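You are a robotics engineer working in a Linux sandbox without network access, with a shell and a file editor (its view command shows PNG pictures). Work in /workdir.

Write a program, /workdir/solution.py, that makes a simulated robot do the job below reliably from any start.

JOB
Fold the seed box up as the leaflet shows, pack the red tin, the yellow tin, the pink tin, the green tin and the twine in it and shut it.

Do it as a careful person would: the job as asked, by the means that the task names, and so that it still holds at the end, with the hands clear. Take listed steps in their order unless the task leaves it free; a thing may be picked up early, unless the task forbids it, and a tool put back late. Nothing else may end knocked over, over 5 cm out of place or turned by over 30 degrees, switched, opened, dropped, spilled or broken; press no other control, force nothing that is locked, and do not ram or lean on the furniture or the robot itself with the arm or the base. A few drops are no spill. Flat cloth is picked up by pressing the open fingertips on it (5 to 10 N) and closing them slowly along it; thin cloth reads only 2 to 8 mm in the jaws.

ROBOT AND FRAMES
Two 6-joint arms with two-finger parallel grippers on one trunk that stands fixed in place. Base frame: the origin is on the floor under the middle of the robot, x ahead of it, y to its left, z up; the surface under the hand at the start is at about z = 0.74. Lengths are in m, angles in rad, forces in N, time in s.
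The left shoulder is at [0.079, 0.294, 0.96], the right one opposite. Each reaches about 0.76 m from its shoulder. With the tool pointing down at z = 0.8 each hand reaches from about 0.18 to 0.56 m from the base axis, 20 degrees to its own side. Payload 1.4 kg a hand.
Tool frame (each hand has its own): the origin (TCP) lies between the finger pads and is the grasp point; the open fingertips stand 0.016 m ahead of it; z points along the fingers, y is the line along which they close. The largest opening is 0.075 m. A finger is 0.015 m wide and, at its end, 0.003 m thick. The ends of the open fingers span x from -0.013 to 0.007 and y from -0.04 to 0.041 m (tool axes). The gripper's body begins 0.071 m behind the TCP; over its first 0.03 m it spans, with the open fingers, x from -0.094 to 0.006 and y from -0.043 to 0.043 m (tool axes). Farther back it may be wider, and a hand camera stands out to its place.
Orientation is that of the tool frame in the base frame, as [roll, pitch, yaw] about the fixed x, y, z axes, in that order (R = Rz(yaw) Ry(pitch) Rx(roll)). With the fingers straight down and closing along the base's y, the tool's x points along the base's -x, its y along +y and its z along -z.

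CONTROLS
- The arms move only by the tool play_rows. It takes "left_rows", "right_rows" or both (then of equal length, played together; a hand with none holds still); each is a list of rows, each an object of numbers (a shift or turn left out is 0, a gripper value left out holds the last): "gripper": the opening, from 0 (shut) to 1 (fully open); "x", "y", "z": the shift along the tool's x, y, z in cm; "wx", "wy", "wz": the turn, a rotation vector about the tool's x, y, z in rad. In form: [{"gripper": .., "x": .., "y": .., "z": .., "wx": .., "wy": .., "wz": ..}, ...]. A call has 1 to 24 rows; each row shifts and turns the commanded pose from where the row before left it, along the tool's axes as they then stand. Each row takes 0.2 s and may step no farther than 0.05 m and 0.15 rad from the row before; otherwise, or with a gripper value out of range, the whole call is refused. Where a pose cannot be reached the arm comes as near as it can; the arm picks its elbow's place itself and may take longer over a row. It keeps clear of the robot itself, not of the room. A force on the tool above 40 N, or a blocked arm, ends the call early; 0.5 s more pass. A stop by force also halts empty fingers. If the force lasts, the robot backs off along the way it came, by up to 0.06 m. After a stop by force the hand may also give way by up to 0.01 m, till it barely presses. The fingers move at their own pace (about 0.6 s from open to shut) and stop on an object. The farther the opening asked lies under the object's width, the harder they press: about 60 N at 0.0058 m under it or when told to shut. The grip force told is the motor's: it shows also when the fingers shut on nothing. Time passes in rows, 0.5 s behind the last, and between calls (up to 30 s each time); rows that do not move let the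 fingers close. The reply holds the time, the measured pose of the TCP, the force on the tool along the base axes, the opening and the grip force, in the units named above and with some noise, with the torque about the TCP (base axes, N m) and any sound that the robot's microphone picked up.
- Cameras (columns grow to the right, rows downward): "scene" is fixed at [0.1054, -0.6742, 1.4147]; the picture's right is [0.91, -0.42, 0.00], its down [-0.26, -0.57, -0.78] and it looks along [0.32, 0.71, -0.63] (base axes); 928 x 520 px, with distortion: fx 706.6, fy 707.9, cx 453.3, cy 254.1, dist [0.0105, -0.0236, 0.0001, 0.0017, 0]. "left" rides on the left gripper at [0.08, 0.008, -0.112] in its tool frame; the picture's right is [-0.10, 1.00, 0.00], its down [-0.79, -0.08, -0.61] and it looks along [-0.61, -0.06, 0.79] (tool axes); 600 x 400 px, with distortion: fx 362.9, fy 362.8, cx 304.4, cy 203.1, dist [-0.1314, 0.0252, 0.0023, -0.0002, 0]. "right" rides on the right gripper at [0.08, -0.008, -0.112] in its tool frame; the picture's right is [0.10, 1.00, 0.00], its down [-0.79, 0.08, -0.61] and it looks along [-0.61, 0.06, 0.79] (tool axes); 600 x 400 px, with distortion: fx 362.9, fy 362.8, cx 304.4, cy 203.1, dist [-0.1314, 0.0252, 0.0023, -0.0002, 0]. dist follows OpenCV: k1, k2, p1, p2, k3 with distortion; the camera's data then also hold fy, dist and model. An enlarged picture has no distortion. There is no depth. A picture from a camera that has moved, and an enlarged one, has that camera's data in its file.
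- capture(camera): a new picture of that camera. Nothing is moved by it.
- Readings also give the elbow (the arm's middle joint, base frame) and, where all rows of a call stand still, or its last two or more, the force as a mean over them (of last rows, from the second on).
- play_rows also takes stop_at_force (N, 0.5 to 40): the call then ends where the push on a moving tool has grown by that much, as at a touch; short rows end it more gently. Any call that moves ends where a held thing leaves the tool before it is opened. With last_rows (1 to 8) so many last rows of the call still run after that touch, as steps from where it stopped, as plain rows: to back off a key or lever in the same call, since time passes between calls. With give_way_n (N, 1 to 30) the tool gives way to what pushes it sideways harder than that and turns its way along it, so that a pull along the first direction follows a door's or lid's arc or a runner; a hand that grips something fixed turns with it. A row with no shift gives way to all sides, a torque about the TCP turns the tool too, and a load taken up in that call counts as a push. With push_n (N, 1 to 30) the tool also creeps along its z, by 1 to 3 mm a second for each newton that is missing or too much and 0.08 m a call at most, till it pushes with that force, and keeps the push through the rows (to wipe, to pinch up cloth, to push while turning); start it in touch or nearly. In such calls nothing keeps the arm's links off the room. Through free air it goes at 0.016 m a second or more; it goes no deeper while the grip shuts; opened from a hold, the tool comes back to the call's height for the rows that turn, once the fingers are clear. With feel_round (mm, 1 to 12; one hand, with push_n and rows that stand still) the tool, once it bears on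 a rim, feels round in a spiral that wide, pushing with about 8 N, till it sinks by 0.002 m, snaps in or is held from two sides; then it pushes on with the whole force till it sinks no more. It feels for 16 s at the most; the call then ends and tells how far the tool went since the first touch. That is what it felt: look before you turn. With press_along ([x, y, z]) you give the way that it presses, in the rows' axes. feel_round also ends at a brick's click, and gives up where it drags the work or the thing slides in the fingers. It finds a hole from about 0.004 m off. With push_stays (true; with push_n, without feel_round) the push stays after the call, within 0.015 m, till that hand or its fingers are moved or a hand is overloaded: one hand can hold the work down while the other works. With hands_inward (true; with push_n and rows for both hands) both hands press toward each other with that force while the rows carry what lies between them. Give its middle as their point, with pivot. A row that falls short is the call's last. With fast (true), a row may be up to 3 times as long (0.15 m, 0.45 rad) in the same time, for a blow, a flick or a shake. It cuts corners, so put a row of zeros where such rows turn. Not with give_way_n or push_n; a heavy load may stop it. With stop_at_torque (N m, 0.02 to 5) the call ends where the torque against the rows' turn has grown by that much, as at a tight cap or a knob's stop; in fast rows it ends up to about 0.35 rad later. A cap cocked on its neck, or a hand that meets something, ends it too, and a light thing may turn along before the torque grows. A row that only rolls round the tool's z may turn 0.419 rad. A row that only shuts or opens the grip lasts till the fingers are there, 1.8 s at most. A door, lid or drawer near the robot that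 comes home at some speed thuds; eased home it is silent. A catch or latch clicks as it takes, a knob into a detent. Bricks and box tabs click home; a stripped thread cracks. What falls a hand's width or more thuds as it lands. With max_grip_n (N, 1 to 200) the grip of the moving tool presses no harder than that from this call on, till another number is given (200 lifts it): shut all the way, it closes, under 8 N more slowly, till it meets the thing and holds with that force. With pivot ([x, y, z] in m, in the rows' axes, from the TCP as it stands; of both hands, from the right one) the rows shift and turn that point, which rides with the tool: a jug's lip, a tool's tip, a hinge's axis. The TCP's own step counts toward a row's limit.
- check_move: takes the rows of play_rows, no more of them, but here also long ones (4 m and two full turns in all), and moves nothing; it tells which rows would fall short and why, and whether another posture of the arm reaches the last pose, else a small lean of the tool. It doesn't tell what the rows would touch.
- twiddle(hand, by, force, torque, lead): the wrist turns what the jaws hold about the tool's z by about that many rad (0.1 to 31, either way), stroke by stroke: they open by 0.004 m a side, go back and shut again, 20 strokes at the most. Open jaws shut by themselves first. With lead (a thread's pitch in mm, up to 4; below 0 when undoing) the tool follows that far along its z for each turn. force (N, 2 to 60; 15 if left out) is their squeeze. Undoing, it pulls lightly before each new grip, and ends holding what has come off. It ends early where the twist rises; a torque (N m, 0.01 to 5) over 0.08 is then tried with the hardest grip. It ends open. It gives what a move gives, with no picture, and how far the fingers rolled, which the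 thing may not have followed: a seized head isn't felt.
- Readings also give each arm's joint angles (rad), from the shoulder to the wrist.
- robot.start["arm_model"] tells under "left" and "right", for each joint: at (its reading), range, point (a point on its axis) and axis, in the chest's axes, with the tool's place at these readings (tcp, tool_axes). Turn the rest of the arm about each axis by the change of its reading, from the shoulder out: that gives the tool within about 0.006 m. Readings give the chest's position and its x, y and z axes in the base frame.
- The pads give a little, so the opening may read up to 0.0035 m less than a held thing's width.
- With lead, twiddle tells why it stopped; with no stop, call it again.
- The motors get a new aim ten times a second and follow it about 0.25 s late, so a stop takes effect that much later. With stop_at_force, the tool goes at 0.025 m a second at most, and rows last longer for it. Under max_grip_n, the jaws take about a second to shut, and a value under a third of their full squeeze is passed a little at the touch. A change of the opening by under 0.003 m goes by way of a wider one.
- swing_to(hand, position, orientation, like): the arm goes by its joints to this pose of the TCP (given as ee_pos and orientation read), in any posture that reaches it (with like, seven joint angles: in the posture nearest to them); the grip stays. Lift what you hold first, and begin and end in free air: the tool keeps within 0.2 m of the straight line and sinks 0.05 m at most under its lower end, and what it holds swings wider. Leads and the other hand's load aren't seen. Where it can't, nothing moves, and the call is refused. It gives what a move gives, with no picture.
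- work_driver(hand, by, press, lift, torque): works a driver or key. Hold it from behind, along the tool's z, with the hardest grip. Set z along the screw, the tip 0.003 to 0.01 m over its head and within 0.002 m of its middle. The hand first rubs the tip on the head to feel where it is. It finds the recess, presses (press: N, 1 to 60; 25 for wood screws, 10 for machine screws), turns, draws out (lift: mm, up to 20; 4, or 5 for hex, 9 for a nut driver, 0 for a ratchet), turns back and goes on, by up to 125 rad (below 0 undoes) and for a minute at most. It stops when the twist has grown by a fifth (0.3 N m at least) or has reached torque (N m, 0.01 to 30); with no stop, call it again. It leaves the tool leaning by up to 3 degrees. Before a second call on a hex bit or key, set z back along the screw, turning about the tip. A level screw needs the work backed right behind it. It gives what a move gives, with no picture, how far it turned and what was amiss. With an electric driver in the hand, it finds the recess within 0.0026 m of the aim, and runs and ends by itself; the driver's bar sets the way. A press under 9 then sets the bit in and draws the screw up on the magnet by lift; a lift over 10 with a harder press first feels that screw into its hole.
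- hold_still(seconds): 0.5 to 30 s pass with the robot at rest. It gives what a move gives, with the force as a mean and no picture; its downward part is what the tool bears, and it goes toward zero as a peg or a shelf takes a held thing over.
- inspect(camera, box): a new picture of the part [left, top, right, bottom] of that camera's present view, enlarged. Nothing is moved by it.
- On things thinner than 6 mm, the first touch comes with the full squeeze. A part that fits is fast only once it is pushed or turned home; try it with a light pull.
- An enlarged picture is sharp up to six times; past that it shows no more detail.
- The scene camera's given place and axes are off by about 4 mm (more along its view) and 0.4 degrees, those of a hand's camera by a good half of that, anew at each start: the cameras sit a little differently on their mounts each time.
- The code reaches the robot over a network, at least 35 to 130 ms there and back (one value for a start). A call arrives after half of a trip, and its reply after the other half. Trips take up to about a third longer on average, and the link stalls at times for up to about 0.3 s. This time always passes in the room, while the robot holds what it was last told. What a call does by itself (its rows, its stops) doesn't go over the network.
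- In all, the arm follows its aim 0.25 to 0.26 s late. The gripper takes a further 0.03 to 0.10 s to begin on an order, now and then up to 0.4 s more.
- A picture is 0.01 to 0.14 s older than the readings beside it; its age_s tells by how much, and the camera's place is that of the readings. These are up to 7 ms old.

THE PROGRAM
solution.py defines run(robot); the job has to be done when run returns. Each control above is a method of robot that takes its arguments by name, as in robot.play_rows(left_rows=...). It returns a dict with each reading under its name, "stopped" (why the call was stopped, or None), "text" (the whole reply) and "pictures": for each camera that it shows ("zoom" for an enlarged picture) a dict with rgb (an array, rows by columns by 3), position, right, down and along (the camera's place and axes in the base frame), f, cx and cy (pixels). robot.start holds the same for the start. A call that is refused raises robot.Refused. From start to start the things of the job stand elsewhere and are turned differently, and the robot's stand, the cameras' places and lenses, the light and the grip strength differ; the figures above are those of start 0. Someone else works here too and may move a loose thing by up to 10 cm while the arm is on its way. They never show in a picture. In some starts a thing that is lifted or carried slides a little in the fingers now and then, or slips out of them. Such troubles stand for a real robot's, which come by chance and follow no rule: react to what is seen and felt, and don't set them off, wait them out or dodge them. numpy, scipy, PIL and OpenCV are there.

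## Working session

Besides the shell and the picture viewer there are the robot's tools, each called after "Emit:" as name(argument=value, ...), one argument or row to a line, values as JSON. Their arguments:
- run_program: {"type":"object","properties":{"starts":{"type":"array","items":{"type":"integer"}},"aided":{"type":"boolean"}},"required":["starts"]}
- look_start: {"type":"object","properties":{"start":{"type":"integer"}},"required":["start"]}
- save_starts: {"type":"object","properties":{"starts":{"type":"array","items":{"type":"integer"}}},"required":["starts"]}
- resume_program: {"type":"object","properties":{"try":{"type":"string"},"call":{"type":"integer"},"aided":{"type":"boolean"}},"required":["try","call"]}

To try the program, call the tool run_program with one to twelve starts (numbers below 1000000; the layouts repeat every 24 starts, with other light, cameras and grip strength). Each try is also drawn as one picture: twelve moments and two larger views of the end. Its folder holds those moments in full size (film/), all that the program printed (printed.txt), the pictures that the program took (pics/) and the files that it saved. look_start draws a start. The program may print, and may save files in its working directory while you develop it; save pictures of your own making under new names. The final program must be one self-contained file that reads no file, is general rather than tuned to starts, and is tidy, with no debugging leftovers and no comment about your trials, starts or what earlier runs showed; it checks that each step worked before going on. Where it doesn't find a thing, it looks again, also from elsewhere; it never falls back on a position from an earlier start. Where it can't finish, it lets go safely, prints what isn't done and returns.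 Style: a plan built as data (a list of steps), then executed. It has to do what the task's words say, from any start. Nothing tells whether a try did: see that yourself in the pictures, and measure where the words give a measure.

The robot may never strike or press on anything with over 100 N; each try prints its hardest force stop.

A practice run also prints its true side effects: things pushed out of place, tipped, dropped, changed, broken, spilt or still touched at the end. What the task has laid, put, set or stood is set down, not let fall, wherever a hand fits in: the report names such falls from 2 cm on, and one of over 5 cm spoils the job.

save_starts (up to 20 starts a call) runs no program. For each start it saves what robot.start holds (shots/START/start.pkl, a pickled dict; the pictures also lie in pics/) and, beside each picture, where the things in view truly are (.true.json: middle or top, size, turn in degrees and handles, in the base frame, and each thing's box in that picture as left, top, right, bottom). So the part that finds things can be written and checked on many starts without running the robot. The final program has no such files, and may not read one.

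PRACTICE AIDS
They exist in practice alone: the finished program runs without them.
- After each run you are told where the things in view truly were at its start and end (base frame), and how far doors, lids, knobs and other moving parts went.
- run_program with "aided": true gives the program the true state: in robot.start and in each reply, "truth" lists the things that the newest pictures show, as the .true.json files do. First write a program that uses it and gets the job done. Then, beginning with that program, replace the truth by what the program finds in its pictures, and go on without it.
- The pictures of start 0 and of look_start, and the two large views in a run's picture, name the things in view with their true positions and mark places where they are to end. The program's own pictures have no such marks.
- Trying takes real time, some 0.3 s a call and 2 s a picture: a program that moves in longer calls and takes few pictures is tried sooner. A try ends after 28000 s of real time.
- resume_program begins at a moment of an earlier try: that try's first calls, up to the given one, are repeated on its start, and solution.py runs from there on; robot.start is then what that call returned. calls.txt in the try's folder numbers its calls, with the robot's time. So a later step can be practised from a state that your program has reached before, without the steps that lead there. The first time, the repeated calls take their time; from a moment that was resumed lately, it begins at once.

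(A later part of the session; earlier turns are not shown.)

```bash
cd /workdir; cat dev/mot.py
```

```text
DOWN = np.diag([-1.0, 1.0, -1.0])
OPEN = 0.075
FRICTION = np.array([4.5, 13.5, 8.0, 4.5, 7.5, 7.5]) / 1000
STIFFNESS = np.array([80.0, 80.0, 80.0, 10.0, 10.0, 10.0])
PLAY = 0.0022
# An arm's errors: joint zeros, shift and tilt of its mount, shift and turn of its camera.
ERROR_SPREAD = np.array([0.035] * 6 + [0.01, 0.005, 0.004] + [0.01] * 2 + [0.0015] * 3 + [0.004] * 3)


class Trouble(Exception):
    """A step has not worked."""


class Short(Trouble):
    """The robot has not gone all the way, for its own sake."""


def attitude(yaw, pitch=0.0, roll=0.0):
    """Fingers down, pitched away from the camera, rolled along the closing line, then turned (degrees)."""
    y, p, r = np.radians([yaw, pitch, roll])
    return rz(y) @ rx(r) @ ry(-p) @ DOWN


def at_tip(R, tip):
    return pose(R, np.asarray(tip) - R @ TIP)


def between(A, B, s):
    R = A[:3, :3] @ from_rotvec(s * rotvec(A[:3, :3].T @ B[:3, :3]))
    return at_tip(R, (1 - s) * apply(A, TIP) + s * apply(B, TIP))


def read_pose(hand, reading):
    return pose(Rot.from_euler('xyz', reading[hand + '_orientation']).as_matrix(), reading[hand + '_ee_pos'])


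def mount(hand, error):
    R = from_rotvec([error[9], error[10], 0.0])
    return pose(R, SHOULDER[hand] - R @ SHOULDER[hand] + error[6:9])


def wrist_sag(hand, q):
    points, axes, T = chain(hand, q)
    torque = np.sum(np.cross(apply(T, [-0.035, 0, -0.11]) - points, [0, 0, -9.0]) * axes, 1)
    return np.tanh(torque / 0.05) * [0, 0, 0, 0.004, 0.002, 0.004]


def true_pose(hand, q, side, error):
    return mount(hand, error) @ forward(hand, q + error[:6] + wrist_sag(hand, q) - PLAY * side)


def make_hand():
    """Balls (x, y, z, radius; tool frame, m) that cover the hand's body, and those of a finger from its pad outward."""
    body = [(x, y, -72, 15) for x in (-80, -56, -32, -8) for y in (-32, -11, 11, 32)]
    body += [(-44, 0, z, 33) for z in (-100, -130, -160)] + [(x, 0, -123, 11) for x in range(0, 70, 16)] + [(86, 0, -121, 22)]
    levels = ((13.5, -7, 2.5), (6, -14, 3), (-3, -22, 4), (-13, -31, 6), (-24, -42, 8), (-37, -56, 11), (-52, -90, 12))
    finger = [(x, r, z, r) for z, edge, r in levels for x in np.linspace(6 - r, edge + r, 4)]
    return np.array(body) / 1000, np.array(finger) / 1000


BODY, FINGER = make_hand()
FINGER_BALLS = 2 * len(FINGER)


def balls(arm, q, width, as_read=False):
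    """Centres and radii of balls that cover an arm: fingers first, then the hand's body, then the links."""
    error = 0 * arm.error if as_read else arm.error
    points, _, T = chain(arm.hand, q + error[:6])
    finger = FINGER + [0, width / 2, 0, 0]
    hand = np.vstack([finger, finger * [1, -1, 1, 1], BODY])
    links = [points[k] + s * (points[k + 1] - points[k]) for k in (1, 2) for s in np.linspace(0.2, 1, 5)] + [points[4]]
    centres = np.vstack([apply(T, hand[:, :3]), links])
    return apply(mount(arm.hand, error), centres), np.r_[hand[:, 3], [0.05] * 5 + [0.044] * 5 + [0.04]]


def gap_to_robot(shape):
    """The room between an arm and the plate and columns that the arms stand on, less the distance that the robot keeps."""
    centres, radii = shape
    plate = np.hypot(np.maximum(centres[:, 0] - 0.16, 0), np.maximum(centres[:, 2] - 0.85, 0)) - radii - 0.008
    columns = cdist(centres[:, :2], [place[:2] for place in SHOULDER.values()]).min(1) - radii - 0.07
    return min(plate.min(), columns[:FINGER_BALLS + len(BODY)].min())


class Key:
    """Where a hand is to be: tool pose, opening (m), and the force (N, base axes) that a point of it is to push with."""

    def __init__(self, T, grip=None, push=(0, 0, 0), point=TIP, speed=0.15, by_joints=False, rest=0):
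        self.T, self.grip, self.push, self.point = T, grip, np.array(push, float), np.array(point, float)
        self.speed, self.by_joints, self.rest = speed, by_joints, rest


class Arm:
    def __init__(self, hand, reading):
        self.hand = hand
        self.error = np.zeros(17)
        self.side, self.bias, self.push = np.zeros(6), np.zeros(6), np.zeros(3)
        self.point, self.in_doubt = TIP, False
        self.sent = read_pose(hand, reading)
        self.read(reading)
        self.aim = self.q.copy()
        self.grip = self.width

    def read(self, reading):
        self.q = solve_joints(self.hand, read_pose(self.hand, reading))[0]
        self.width = reading[self.hand + '_gripper_width']
        self.force = np.array(reading.get(self.hand + '_mean force', reading[self.hand + '_contact_force']))

    def restart(self, reading):
        self.sent, self.aim, self.push, self.bias = read_pose(self.hand, reading), self.q.copy(), np.zeros(3), np.zeros(6)

    @property
    def T(self):
        return true_pose(self.hand, self.q, self.side, self.error)

    @property
    def tip(self):
        return apply(self.T, TIP)

    @property
    def goal(self):
        return true_pose(self.hand, self.aim, self.side, self.error)

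    def needed(self):
        """The push that would bring the fingertips to their goal against what holds them now."""
        J = jacobian(self.hand, self.q, self.point)[:3]
        return self.push + np.linalg.solve(J / STIFFNESS @ J.T, apply(self.goal, self.point) - apply(self.T, self.point))

    def joints(self, T):
        q, room = solve_joints(self.hand, inverse(mount(self.hand, self.error)) @ T)
        q = q - self.error[:6]
        return q - wrist_sag(self.hand, q), min(room + 0.03, np.min(q - Q_LOW), np.min(Q_HIGH - q))

    def share(self, q, push, point, width):
        """How much of a push the soft joints can give before the arm counts as blocked or as aimed at the robot itself."""
        J = jacobian(self.hand, q, point)
        lead = J[:3].T @ push / STIFFNESS
        share = 1 / max(1, np.abs(lead).max() / 0.2, np.linalg.norm(J[:3] @ lead) / 0.115, np.linalg.norm(J[3:] @ lead) / 0.35)
        while share * np.linalg.norm(push) > 3 and gap_to_robot(balls(self, q + share * lead, width, as_read=True)) < 0.003:
            share *= 0.93
        return share

    def row(self, q, push, grip):
        """The row that leads the joints to q, allowing for their friction and for the push."""
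        self.side = np.clip(self.side + (q - self.aim - PLAY * self.side) / 0.004, -1, 1)
        self.aim, self.push = q + PLAY * self.side, push * self.share(q, push, self.point, self.width)
        lead = jacobian(self.hand, q, self.point)[:3].T @ self.push / STIFFNESS
        command = np.clip(self.aim + FRICTION * self.side + self.bias + lead, Q_LOW + 0.005, Q_HIGH - 0.005)
        T = forward(self.hand, command)
        step = inverse(self.sent) @ T
        shift, turn = step[:3, 3], rotvec(step[:3, :3])
        share = min(1.0, 0.0495 / max(np.linalg.norm(shift), 1e-9), 0.149 / max(np.linalg.norm(turn), 1e-9))
        self.sent = self.sent @ pose(from_rotvec(turn * share), shift * share)
        row = dict(zip(('x', 'y', 'z', 'wx', 'wy', 'wz'), map(float, np.r_[100 * shift, turn] * share)))
        if grip is not None and abs(grip - self.grip) > 1e-6:
            self.grip = grip
            row['gripper'] = float(np.clip(grip / OPEN, 0, 1))
        return row, {name: getattr(self, name) for name in ('sent', 'aim', 'side', 'push', 'point', 'grip')}


class Hands:
    def __init__(self, robot):
        self.robot = robot
        self.reading, self.heard = robot.start, ''
        self.arm = {h: Arm(h, robot.start) for h in HANDS}

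    def __getitem__(self, hand):
        return self.arm[hand]

    def take(self, reply):
        self.reading = reply
        self.heard += ''.join(line for line in reply['text'].split('\n') if line.startswith('heard'))
        for arm in self.arm.values():
            arm.read(reply)

    def play(self, rows, **options):
        """Plays rows; where they end early, the arms' commands are set back to what was played."""
        count = len(next(iter(rows.values())))
        for k in range(0, count, 24):
            reply = self.robot.play_rows(**{h + '_rows': [row for row, _ in r[k:k + 24]] for h, r in rows.items()}, **options)
            self.take(reply)
            trouble = reply['stopped'] or ''.join(line for line in reply['text'].split('\n') if 'short by' in line)
            if trouble:
                last = re.search(r'row (\d+)', trouble)
                for hand, played in rows.items():
                    vars(self[hand]).update(played[min(k + int(last[1]), count) - 1 if last else k][1], in_doubt=True)
                for arm in self.arm.values() if reply['stopped'] else ():
                    arm.restart(reply)
                raise (Trouble if reply['stopped'] else Short)(trouble)

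    def move(self, paths, **options):
        """Leads each hand through its keys; the hands pass their n-th keys together."""
        for hand, path in paths.items():
            if min(self[hand].joints(key.T)[1] for key in path) < -0.01:
                raise Trouble(f'a pose is out of the {hand} arm\'s reach')
        rows = {h: [] for h in paths}
        for n in range(max(map(len, paths.values()))):
            keys = {h: path[min(n, len(path) - 1)] for h, path in paths.items()}
            legs = {h: self.leg(self[h], key) for h, key in keys.items()}
            count = max(c for c, _ in legs.values())
            rest = max(key.rest for key in keys.values())
            for h, key in keys.items():
                arm, grip, push, point = self[h], self[h].grip, self[h].push, self[h].point
                for k in range(count + rest):
                    s = min(1.0, (k + 1) / count)
                    width = None if key.grip is None else grip + s * (key.grip - grip)
                    if width is not None and s < 1 and min(abs(width - arm.grip), abs(width - key.grip)) < 0.0035:
                        width = None
                    arm.point = point + s * (key.point - point)
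                    rows[h].append(arm.row(legs[h][1](s), push + s * (key.push - push), width))
        self.play(rows, **options)

    def travel(self, hand, way):
        arm = self[hand]
        arm.bias = np.zeros(6)
        self.move({hand: [Key(true_pose(hand, q, 0, arm.error), speed=0.2, by_joints=True) for q in way]})
        if arm.in_doubt:
            arm.sent, arm.in_doubt = forward(hand, arm.q + FRICTION * arm.side), False
            self.move({hand: [Key(arm.goal, rest=1)]})

    @staticmethod
    def leg(arm, key):
        A, start = arm.goal, arm.aim - PLAY * arm.side
        end = arm.joints(key.T)[0]

        def joints(s):
            return start + s * (end - start) if key.by_joints else arm.joints(between(A, key.T, s))[0]
        poses = [forward(arm.hand, joints(s)) for s in np.linspace(0, 1, 5)]
        way = 4 * max(np.linalg.norm(P[:3, 3] - Q[:3, 3]) for P, Q in zip(poses, poses[1:]))
        turn = 4 * max(np.linalg.norm(rotvec(P[:3, :3].T @ Q[:3, :3])) for P, Q in zip(poses, poses[1:]))
        return max(1, int(np.ceil(max(way / min(0.2 * key.speed, 0.042), turn / min(1.6 * key.speed, 0.13)) - 0.05))), joints

    def settle(self, hands, within=0.0012, tries=3):
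        """Works off what the joints' friction has left of the way; only for hands that touch nothing."""
        for _ in range(tries):
            rows = {}
            for arm in map(self.arm.get, hands):
                if np.linalg.norm(apply(arm.goal, TIP) - arm.tip) > within:
                    miss, side = arm.aim - arm.q, arm.side.copy()
                    turned = (miss * side < 0) & (np.abs(miss) > 0.003)
                    arm.bias = np.clip(arm.bias + np.where(turned, 0.6, 1.0) * miss, -0.03, 0.03)
                    target = arm.aim - PLAY * side
                    arm.side = np.where(turned, np.sign(miss), side)
                    arm.aim = target + PLAY * arm.side
                    rows[arm.hand] = [arm.row(target, arm.push, None)]
            if not rows:
                break
            self.play(rows)
```

```bash
cd /workdir; head -c 25000 dev/job.py
```

```text
def cos_sin(degrees):
    return np.cos(np.radians(degrees)), np.sin(np.radians(degrees))


def key_in(F, R, place, point=(0, 0, 16), push=(0, 0, 0), grip=None, **how):
    """The key that puts a point of the tool (mm) at a place (mm) of the frame F; R and push are in that frame too."""
    point = np.array(point) / 1000
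    T = F @ pose(R, np.array(place) / 1000 - R @ point)
    return Key(T, None if grip is None else grip / 1000, F[:3, :3] @ push, point, **how)


def on_wall(F, s, flip, pitch, u, v, **how):
    """The key for fingers that straddle a raised side or ear from above, at these flat coordinates."""
    R = np.c_[[0, -s * flip, 0], [0, 0, flip], [-s, 0, 0]] @ ry(np.radians(pitch))
    return key_in(F, R, (s * u, v, 0), **how)


# What swings up with a crease: each panel, its length (mm) and its share in the bending.
STRIPS = {'front': (('front', 51.2, 1.0), ('top', 6.4, 0.45), ('inner', 49.8, 0.42)), 
          'back': (('back', 51.2, 1.0), ('lid', 143.2, 0.75), ('flap', 43.5, 0.2)),
          **{f'{end} {part}': ((f'{end} {part}', length, 1.0),) for end in ('far', 'near') for part, length in (('side', 51.5), ('wing', 42))}}
STRIPS['flap'] = (('flap', 43.5, 1.0),)


class Crease:
    """Keys for a hand that closes across a flat crease: x runs outward over the panel, z up (mm, degrees, N)."""

    def __init__(self, world, name, along, hand, flip, pitch):
        _, point, axis, _ = PANELS[name]
        self.local = pose(np.c_[np.cross(UP, axis), -axis, UP], point + np.abs(axis) * along / 1000)
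        self.name, self.along, self.hand, self.flip, self.pitch, self.overlap = name, along, hand, flip, pitch, 12
        self.panels, lengths, shares = zip(*STRIPS[name])
        self.lengths, self.shares, self.length = np.array(lengths), np.array(shares), sum(lengths)
        self.follow(world)

    def follow(self, world):
        self.frame = world.box @ self.local
        self.rest = np.array([world.fold[panel] for panel in self.panels])

    def finger(self, side, x, z, opening, lean, push, **how):
        R = ry(-np.radians(lean)) @ attitude(-90 * self.flip, self.pitch)
        point = (0.5 + np.clip(self.pitch, -5.5, 5.5), side * self.flip * opening / 2, 16)
        return key_in(self.frame, R, (x, 0, z), point, (push[0], 0, push[1]), **how)

    def outer(self, x, z, opening=75, lean=0, push=(0, 0), **how):
        return self.finger(1, x, z, opening, lean, push, **how)

    def middle(self, x, z, opening=75, lean=0, push=(0, 0), **how):
        return self.finger(0, x, z, opening, lean, push, **how)

    def inner(self, x, z, opening=75, lean=0, push=(0, 0), **how):
        return self.finger(-1, x, z, opening, lean, push, **how)

    def bent(self, angle):
        change = (angle - self.rest[0]) * self.shares
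        return self.rest + np.r_[change[0], np.minimum(change[1:], 10)]

    def touch(self, angles, overlap=0.0):
        """Where a fingertip is that reaches this far past the edge; and the last panel's direction."""
        directions = np.array([cos_sin(a) for a in np.cumsum(angles)])
        c, s = directions[-1]
        return self.lengths @ directions + [1.5 * s, -1.5 * c] - overlap * (directions[-1] if c < 0 else np.array([0, 1])), c, s

    def arc(self, angle, force, **how):
        """The outer pad presses square on the panel with this force; where it has little hold, it leans with the panel."""
        angles = self.bent(angle)
        (place, c, s), slope = self.touch(angles, self.overlap), angles.sum()
        lean = np.interp(slope, (self.rest.sum(), 35, 70), (-4, 10 if self.overlap < 6 else 0, 0)) if self.rest.sum() < 30 else 0
        along = np.interp(slope, (20, 60), (4.5, 0)) * (force > 0) + 0.2 * force
        opening = np.interp(slope, (40, 70), (75, 35)) if len(angles) > 1 else 75
        return self.outer(*place, opening, lean, force * np.array([-s, c]) - along * np.array([c, s]), grip=opening, **how)

    def approach(self):
        (x, z), _, _ = self.touch(self.rest)
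        return [self.outer(x + 12, z + 45), self.outer(x + 9, max(z - 14, -1.5), lean=-6)]

    def held(self, angle, slope, force=0, **how):
        """The jaws hold the last panel at this slope, with the others at their angle and pushed outward."""
        place = self.lengths[:-1].sum() * np.array(cos_sin(angle)) + (self.lengths[-1] - 18) * np.array(cos_sin(slope))
        return self.middle(*place, 3, slope - 90, force * np.array(cos_sin(angle - 90)), **how)

    def palm(self, force, height=0, sway=0, **how):
        """The hand, pitched along the rolled wall between its fingers, bears on that wall's top with its heel."""
        R = attitude(-90 * self.flip, -27)
        key = key_in(self.frame, R, np.array([-3.2, 0, 17]) - height * R[:, 2], push=(sway, 0, -force), **how)
        key.point = np.array([-0.094, 0, -0.071])
        return key

    def roll(self, slope, force, **how):
        """The inner fingertip bears down on the inner wall; past level, the outer pad backs the front wall."""
        top = np.interp(slope, (150, 200, 230, 270), (6, 12, 30, 90))
        place = self.touch((90, top, slope - 90 - top), 11)[0] + [np.interp(slope, (170, 200, 215, 245), (0, 9, 8, 0)), 0]
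        lean = np.interp(slope, (200, 260), (-20, 0))
        opening = min(65, (1.5 - place[0]) / cos_sin(lean)[0] + np.interp(slope, (165, 235, 250), (25, 12, 0)))
        return self.inner(*place, opening, lean, (np.interp(slope, (150, 180, 230, 270), (-2, 0, 0, -4)), -force), grip=opening, **how)

    def felt(self, arm):
        """The panel's angle by the place of the outer fingertip, and the force with which that presses square on it."""
        tip = 1000 * apply(inverse(self.frame) @ arm.T, arm.point)[::2]
        angle = min(np.arange(0.0, 180), key=lambda a: np.linalg.norm((self.touch(self.bent(a), self.overlap)[0] - tip) * [1, 0.5]))
        _, c, s = self.touch(self.bent(angle))
        return angle, self.frame[:3, :3].T @ arm.needed() @ [-s, 0, c]


class Hold:
    """Shut fingers that pin a flat panel to the table."""

    def __init__(self, hand, spot, R):
        self.hand, self.spot, self.R = hand, spot, R
        self.corner = min(((x, y, 16) for x in (-5, 6) for y in (-2, 2)), key=lambda c: R[2] @ c)

    def key(self, box, height, force=0, **how):
        back = -self.R[:, 2] * height * 0.5 * [1, 1, 0]
        return key_in(box, self.R, np.array([*self.spot[:2], 1.5 + sum(self.spot[2:]) + height]) + back, self.corner, (0, -0.3 * force * (len(self.spot) > 2), -force), grip=0, **how)


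# The outline of the blank with its far side up, and where fingertips go beyond it at the walls and at the lid.
BLANK = [(u, v, CELL) for name, (*_, outline) in PANELS.items() if 'far' not in name or 'wing' in name
         for a, b in zip(outline, np.roll(outline, -1, 0)) for u, v in np.linspace(a, b, 6)]
RIMS = {'walls': np.array(BLANK + [(0, 0.21, CELL), (0.115, 0.135, CELL), (0.115, -0.135, CELL), (0, -0.34, CELL)]),
        'lid': np.array([p for p in BLANK if p[1] < 0.08] + [(0, 0.13, CELL), (0, -0.34, CELL), (0.16, -0.215, CELL)])}
LEANS = [rz(np.radians(bearing)) @ ry(np.radians(lean)) @ attitude(spin) for lean in (35, 20, 48) for bearing in range(0, 360, 30) for spin in range(0, 360, 90)]


CARRY = 60
CORNERS = [np.array([u, v, CARD / 2]) for u in (-0.055, 0.055) for v in (-0.032, 0.02)]
TIN_RIM = np.array([[0.018 * c, 0.018 * s, 0.004] for c, s in map(cos_sin, range(0, 360, 45))])
MIDDLE = np.array([0, -0.006, CARD / 2])


def grasp(foot, bearing, pitch, height=0, **how):
    """The key for fingers round a thing that stands at this foot, or so many mm above it."""
    return key_in(np.eye(4), attitude(bearing, pitch), 1000 * foot + [0, 0, 14 + height], (0, 0, 8), **how)


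class Job:
    def __init__(self, robot):
        self.robot, self.hands, self.world = robot, Hands(robot), World()
        self.router = Router(self.hands, self.world)
        self.eyes = Eyes(robot, self.hands, self.world, self.router)
        self.hold, self.work, self.touched, self.setbacks = None, None, (), 0

    def look(self, hand, expected=None, back=True):
        self.eyes.look(hand, expected, back)

    def move(self, hand, *keys, **options):
        self.hands.move({hand: list(keys)}, **options)
        if DEV: rep(self, hand)

    def whim(self):
        """A cost by chance, so that a step that has gone wrong is tried in another way."""
        return 0.003 * self.setbacks * self.eyes.chance.random()

    def sweep(self, hand, keys):
        """How much room (m) a hand has along its keys, from its joints' ends and from the room; and what it sweeps."""
        arm, shapes, room = self.hands[hand], [], 1.0
        for key in keys:
            q, reach = arm.joints(key.T)
            if reach < 0.03:
                return -1.0, None
            shapes.append(balls(arm, q, OPEN if key.grip is None else key.grip))
            room = min(room, reach / 10, self.world.gap_to_room(shapes[-1]) + 0.005, gap_to_robot(balls(arm, q, OPEN, as_read=True)))
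        return room, tuple(np.concatenate(part) for part in zip(*shapes))

    def holds(self, hand, spots, states, leans):
        """The ways in which a hand can pin the box, with the room that each leaves, its cost and its shape."""
        arm, box, found = self.hands[hand], self.world.box, []
        frames = [self.world.frames(**state) for state in states]
        for (*spot, cost), (rank, R) in product(spots, enumerate(leans)):
            hold = Hold(hand, spot, R)
            q, reach = arm.joints(hold.key(box, 0).T)
            if reach > 0.05 and arm.joints(hold.key(box, 70).T)[1] > 0.03:
                shape = balls(arm, q, 0.0)
                room = min(reach / 10, self.world.gap_to_room(shape) + 0.005)
                if room > 0.008:
                    high = shape[0][:, 2] - shape[1] > TABLE + 0.022 + sum(spot[2:]) / 1000
                    room = min([room] + [self.world.gap_to_box((shape[0][high], shape[1][high]), f) + 0.005 for f in frames])
                    found.append((room, cost + self.whim() + 0.002 * rank / len(leans) + 0.025 * (1 - arm.share(q, -20 * UP, TIP, 0.0)), hold, shape))
        return [f for f in found if f[0] > 0.008]

    def arrange(self, options, spots, states, leans=LEANS):
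        """Of the options (cost, hand, keys, stance) the stance with most room, and the other hand's hold to go with it."""
        ranked = []
        for cost, hand, keys, stance in options:
            (room, swept), cost = self.sweep(hand, keys), cost + self.whim()
            if room > 0.003:
                ranked.append((min(room, 0.02) - cost, room, cost, hand, swept, stance))
        best, holds = (-1.0, None, None), {}
        for score, room, cost, hand, swept, stance in sorted(ranked, key=lambda r: -r[0]):
            if score <= best[0]:
                break
            if not spots:
                return stance, None
            if hand not in holds:
                holds[hand] = self.holds(other_hand(hand), spots, states, leans)
            for hold_room, hold_cost, hold, shape in sorted(holds[hand], key=lambda h: h[1]):
                least = min(room, hold_room, 0.02)
                if least - cost - hold_cost > best[0]:
                    arm, first = self.hands[hold.hand], tuple(part[:len(shape[1])] for part in swept)
                    least = min(least, gap_between_arms(shape, swept))
                    if least > 0.002:
                        least = min(least, gap_between_arms(balls(arm, arm.joints(hold.key(self.world.box, 70).T)[0], 0.0), first))
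                    if least > 0.002 and least - cost - hold_cost > best[0]:
                        best = (least - cost - hold_cost, stance, hold)
        if best[1] is None:
            raise Trouble('the hands cannot get at the box where it lies')
        if DEV: print('arrange', round(best[0], 4), best[1] if isinstance(best[1], tuple) else [vars(best[1])[k] for k in ('hand', 'along', 'flip', 'pitch')], best[2].spot)
        return best[1:]

    def open_to(self, hand, opening):
        arm = self.hands[hand]
        if abs(arm.width - opening / 1000) > 0.004:
            self.hands.move({hand: [Key(arm.goal, opening / 1000, rest=3)]}, max_grip_n=200)

    def descend(self, hand, key, *before):
        """Comes down to a key, slowly at the end and with the joints' friction worked off just above it."""
        def above(height, speed):
            return Key(pose(key.T[:3, :3], key.T[:3, 3] + height * UP), key.grip, point=key.point, speed=speed)
        self.hands.move({hand: [*before, above(0.02, 0.12), above(0.006, 0.04)]})
        self.hands.settle([hand])
        self.move(hand, above(0, 0.015))

    def pin(self, hold, force):
        box, hand = self.world.box, hold.hand
        self.hands.move({hand: [hold.key(box, 20, speed=0.1), hold.key(box, 6, speed=0.04)]}, max_grip_n=200)
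        self.hands.settle([hand], within=0.002, tries=2)
        self.move(hand, hold.key(box, 0, speed=0.015), hold.key(box, 0, 3, rest=1), hold.key(box, 0, force / 2), hold.key(box, 0, force, rest=1))
        self.hold = hold, box

    def unpin(self):
        if self.hold:
            hold, box = self.hold
            self.hands.move({hold.hand: [hold.key(box, 0, 8), hold.key(box, 0, rest=1), hold.key(box, 70, speed=0.08)]})
            self.hold = None

    def lift_edge(self, crease, strength):
        """Pinches the panel's edge, with the inner finger on the card before the crease, and rolls the hand inward."""
        hand, arm, length, press = crease.hand, self.hands[crease.hand], crease.length, strength * np.array([-6, -17])
        self.engage(crease)
        self.move(hand, crease.middle(length - 37.5, 0, 75, -1.5, press, rest=2))
        self.move(hand, crease.middle(length - 36, 0, 72, -1.5, press, grip=0, rest=2), max_grip_n=7 * strength)
        for leans, squeeze in (((-1, 2), 9), ((12, 22), 13)):
            opening = arm.width * 1000 + 1
            self.move(hand, *[crease.inner(length - opening, 1.5, opening, lean, press, speed=0.1) for lean in leans], max_grip_n=squeeze * strength)
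        x, opening = length - opening, arm.width * 1000
        self.move(hand, crease.inner(x, 1.5, opening, 8, press * [0, 0.4], grip=opening, speed=0.1))
        self.move(hand, crease.inner(x, 1.5, 75, 4, (0, -2), grip=75, rest=2), crease.outer(length + 12, 45, speed=0.1), max_grip_n=200)

    def engage(self, crease, depth=10):
        """Brings the outer pad against the panel's edge, with the fingertip on the table where that edge is low."""
        (x, z), _, _ = crease.touch(crease.rest)
        height, press = (-1.5, -4.5) if z < depth + 2 else (z - depth, 0)
        crease.overlap = z - height
        self.descend(crease.hand, crease.outer(x + 9, height, lean=-6, grip=75), crease.outer(x + 12, z + 30))
        self.move(crease.hand, crease.outer(x + 9, height, lean=-6, push=(0, 2.2 * press), rest=int(press < 0)),
                  crease.outer(x, height, lean=-6, push=(-2, press), speed=0.03), crease.outer(x, height, lean=-6, push=(press - 2, press), rest=int(press < 0)))

    def bend(self, crease, peak, strength):
        """Pushes a panel over toward the peak angle, step by step, with as much force as it turns out to need."""
        hand, angle, force, pace = crease.hand, crease.rest[0], 1.5 * strength, 19 if len(crease.rest) == 1 else 14
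        self.engage(crease)
        if angle < 20:
            self.move(hand, *[crease.arc(angle + a, f * strength, speed=0.045) for a, f in ((0.5, 0.5), (4, 1.5), (12, 3.5), (24, 5))])
            angle, force = angle + 22, 5 * strength
        for _ in range(18):
            if angle > peak - 3:
                break
            self.move(hand, crease.arc(min(angle + pace, peak + 6), force, speed=0.06))
            before, (angle, force) = angle, crease.felt(self.hands[hand])
            force = np.clip(force, 0, 9.5 * strength)
            if angle < before + 2 and (angle > 120 or force > 9 * strength):
                break
        self.wait(8 if angle > 100 else 2)
        back = max(angle - 65, 0.35 * angle)
        x, z = crease.touch(crease.bent(back))[0]
        self.move(hand, *[crease.arc(a, 0, speed=0.08) for a in np.linspace(angle, back, 5)[1:]], crease.outer(x + 10, z + 35, grip=75, speed=0.1))

    def creases(self, name, alongs, pitches=(0, 15, -15, 30, -30), flips=(1, -1)):
        return [(abs(along - alongs[0]) * 4e-5 + abs(pitch) * 3e-4, Crease(self.world, name, along, hand, flip, pitch))
                for along, hand, flip, pitch in product(alongs, HANDS, flips, pitches)]

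    def get_at(self, creases, keys, spots, states, force=20):
        """Chooses among the ways to work at a crease, brings that hand to its first key, and pins the box with the other."""
        crease, hold = self.arrange([(cost, c.hand, keys(c), c) for cost, c in creases], spots, states)
        self.touched = [name for name in crease.panels if name != 'top']
        self.open_to(hold.hand, 0)
        self.open_to(crease.hand, 75)
        self.router.go(**{hold.hand: hold.key(self.world.box, 70).T, crease.hand: keys(crease)[0].T})
        self.look(crease.hand)
        self.pin(hold, force)
        return crease

    def raise_panel(self, name, alongs, spots, strength, peak, enough):
        crease = self.get_at(self.creases(name, alongs), lambda c: c.approach() + [c.arc(a, 0) for a in (45, 90, peak + 5)] + [c.inner(-18, 1.5, lean=22)],
                             spots, [{name: 90}])
        for attempt in range(6):
            crease.follow(self.world)
            if crease.rest[0] > enough:
                break
            if crease.rest[0] < 7:
                self.lift_edge(crease, strength * (1 + 0.1 * attempt))
                self.look(crease.hand, {name: 8})
                self.world.fold[name] = max(self.world.fold[name], 5)
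                crease.follow(self.world)
            self.bend(crease, peak, strength)
            self.look(crease.hand, {name: enough})
        else:
            raise Trouble(f'the {name} does not stay up')
        self.unpin()

    def wait(self, seconds):
        self.hands.take(self.robot.hold_still(seconds=seconds))

    def withdraw(self):
        """Lets go of the card and lifts both hands clear of it, the one that pins it last."""
        order, self.hold = sorted(HANDS, key=lambda hand: self.hands[hand].width < 0.0015), None
        for hand, arm in zip(order, map(self.hands.arm.get, order)):
            if arm.tip[2] < TABLE + 0.1:
                grip = min(arm.width + 0.02, OPEN) if arm.width > 0.0015 else None
                with suppress(Trouble):
                    self.hands.move({hand: [Key(arm.T, grip, push=arm.push / 2), Key(arm.T, rest=2)]}, max_grip_n=200)
                inward, away = ((SHOULDER[hand] - arm.tip) * [1, 1, 0], unit(arm.tip - self.hands[other_hand(hand)].tip) * [1, 1, 0])
                for shift in (0 * UP, 0.05 * inward, 0.1 * inward, 0.03 * away, [0.03, 0, 0]):
                    with suppress(Trouble):
                        self.hands.move({hand: [Key(pose(arm.T[:3, :3], arm.T[:3, 3] + (TABLE + 0.1 - arm.tip[2]) * UP + shift), speed=0.08)]})
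                        break

    def recover(self):
        """Takes the hands off, finds out how the box now lies, and slides it back if it has strayed."""
        self.withdraw()
        if self.world.goods:
            self.router.go(right=None, left=None)
            with suppress(Moved):
                self.look('left', {name: self.world.fold[name] for name in self.touched}, back=False)
            if self.work and self.world.fold['back'] < 40:
                self.place(self.work, 0.005)

    def survey(self):
        self.eyes.survey()

    def merit(self, box):
        """How good a place is to work at: with room round the card, and near the middle of both arms' reach."""
        room = min(self.world.to_clutter(apply(box, RIMS[self.work])).min(), 0.009)
        return room - 0.02 * abs(box[1, 3] - 0.085) - 0.3 * abs(box[0, 3] - 0.375) - 0.03 * abs(yaw_of(box))

    def place(self, work, gain=0.002):
        """Slides the box to the best place for the work on its walls or its lid, if that is better than where it lies."""
        self.work = work
        places = product(np.arange(0.345, 0.4, 0.005), np.arange(0, 0.33, 0.01), np.radians(np.arange(-15, 16, 3)))
        goal = max((box_frame(*place) for place in places), key=self.merit)
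        if DEV: print('place', (1000 * goal[:2, 3]).round(), np.degrees(yaw_of(goal)).round(), 'room', round(1000 * self.world.to_clutter(apply(goal, RIMS[work])).min()), 'gain', round(1000 * (self.merit(goal) - self.merit(self.world.box)), 1))
        if self.merit(goal) > self.merit(self.world.box) + gain:
            self.drag(goal)

    def drag(self, goal):
        """Slides the box to another place by its raised far side."""
        start, self.touched = self.world.box, ['far side']

        def key(box, stance, height=0, **how):
            _, flip, pitch, lean = stance
            return on_wall(panel_frames(box, {'far side': np.radians(lean)})['far side'], 1, flip, pitch, 126 + height, 0, **how)
        options = []
        for stance in product(HANDS, (1, -1), (0, 15, -15, 30, -30), (self.world.fold['far side'], 90)):
            keys = [key(box, stance, height, grip=40) for box in (start, goal) for height in (0, 55)]
            options.append((abs(stance[2]) * 2e-4 + stance[3] * 1e-4, stance[0], keys, stance))
        stance, _ = self.arrange(options, [], [])
        hand = stance[0]
        self.open_to(hand, 40)
        self.router.go(**{hand: key(start, stance, 55).T, other_hand(hand): None})
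        self.look(hand)
        start = self.world.box
        self.move(hand, key(start, stance, 25, speed=0.1), key(start, stance, speed=0.06))
        self.hands.settle([hand], within=0.002, tries=2)
        self.move(hand, key(start, stance, grip=0, rest=5), max_grip_n=30)
        self.move(hand, key(goal, stance, speed=0.07))
        self.hands.settle([hand], within=0.002, tries=2)
        self.world.box = goal
        self.move(hand, key(goal, stance, grip=40, rest=2), key(goal, stance, 55, speed=0.1), max_grip_n=200)
        self.look(hand, {'far side': self.world.fold['far side']}, back=False)

    def side(self, name):
        sign = 1 if name == 'far side' else -1
        spots = [(sign * u, v, abs(u - 30) * 2e-5 + abs(v) * 5e-5) for u in (-20, 10, 40) for v in (-50, -30, 30, 50)]
        self.raise_panel(name, (0, 25, -25), spots, 1.0, 135, 70)

    def ear(self, name):
        """Grips an ear from above and twists it in, well past square."""
        side = PANELS[name][0]
        s, t = (1 if 'far' in name else -1), (1 if 'front' in name else -1)

        def key(stance, angle, height=0, **how):
            _, flip, pitch, lean = stance
            return on_wall(self.world.frames(**{name: angle, side: lean})[name], s, flip, pitch, 130 + height, t * 118, **how)
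        options = []
        for stance in product(HANDS, (1, -1), (0, 15, -15, 30, -30), (82, 90)):
            keys = [key(stance, a, grip=10) for a in (60, 100, 152)] + [key(stance, a, h, grip=60) for a in (20, 90) for h in (0, 50)]
            options.append((abs(stance[2]) * 2e-4 + (stance[3] - 82) * 2e-4, stance[0], keys, stance))
        spots = [(u, v, (350 - np.hypot(u - 96 * s, v - 73 * t)) * 1e-5) for u in (-60, 0, 60) for v in (-250, -180, 160)]
        stance, hold = self.arrange(options, spots, [{}])
        hand, start, self.touched = stance[0], max(self.world.fold[name], 20), [side, name]
        self.open_to(hold.hand, 0)
        self.open_to(hand, 60)
        self.router.go(**{hold.hand: hold.key(self.world.box, 70).T, hand: key(stance, start, 50).T})
        self.look(hand)
        self.pin(hold, 12)
        self.move(hand, key(stance, start, 30, speed=0.1), key(stance, start, speed=0.06))
        self.hands.settle([hand], within=0.003, tries=1)
        self.move(hand, key(stance, start, grip=0, rest=5), max_grip_n=15)
        self.move(hand, *[key(stance, a, speed=0.3) for a in np.linspace(start, 152, 9)[1:]])
        self.wait(6)
        if DEV: rep(self, hand)
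        self.move(hand, *[key(stance, a, speed=0.3) for a in np.linspace(152, 90, 5)[1:]])
        self.move(hand, key(stance, 90, grip=30, rest=2), key(stance, 90, 50, speed=0.1), max_grip_n=200)
        self.look(hand, {side: self.world.fold[side], name: 88}, back=False)
        self.unpin()
        if self.world.fold[name] < 80:
            raise Trouble(f'the {name} does not stay in')

    def front(self):
        """Raises the front wall, and breaks the inner wall's crease with that wall in the jaws."""
        spots = [(u, v, abs(u) * 2e-5 + abs(v + 20) * 4e-5) for u in (-30, 0, 30) for v in (-50, -35, -20)]
        crease = self.get_at(self.creases('front', (0, 15, -15)), lambda c: c.approach() + [c.arc(20, 0), c.arc(45, 0), c.held(0, 90), c.held(98, 118)],
                             spots, [{'front': 90}])
        hand = crease.hand
        for _ in range(9):
     
```

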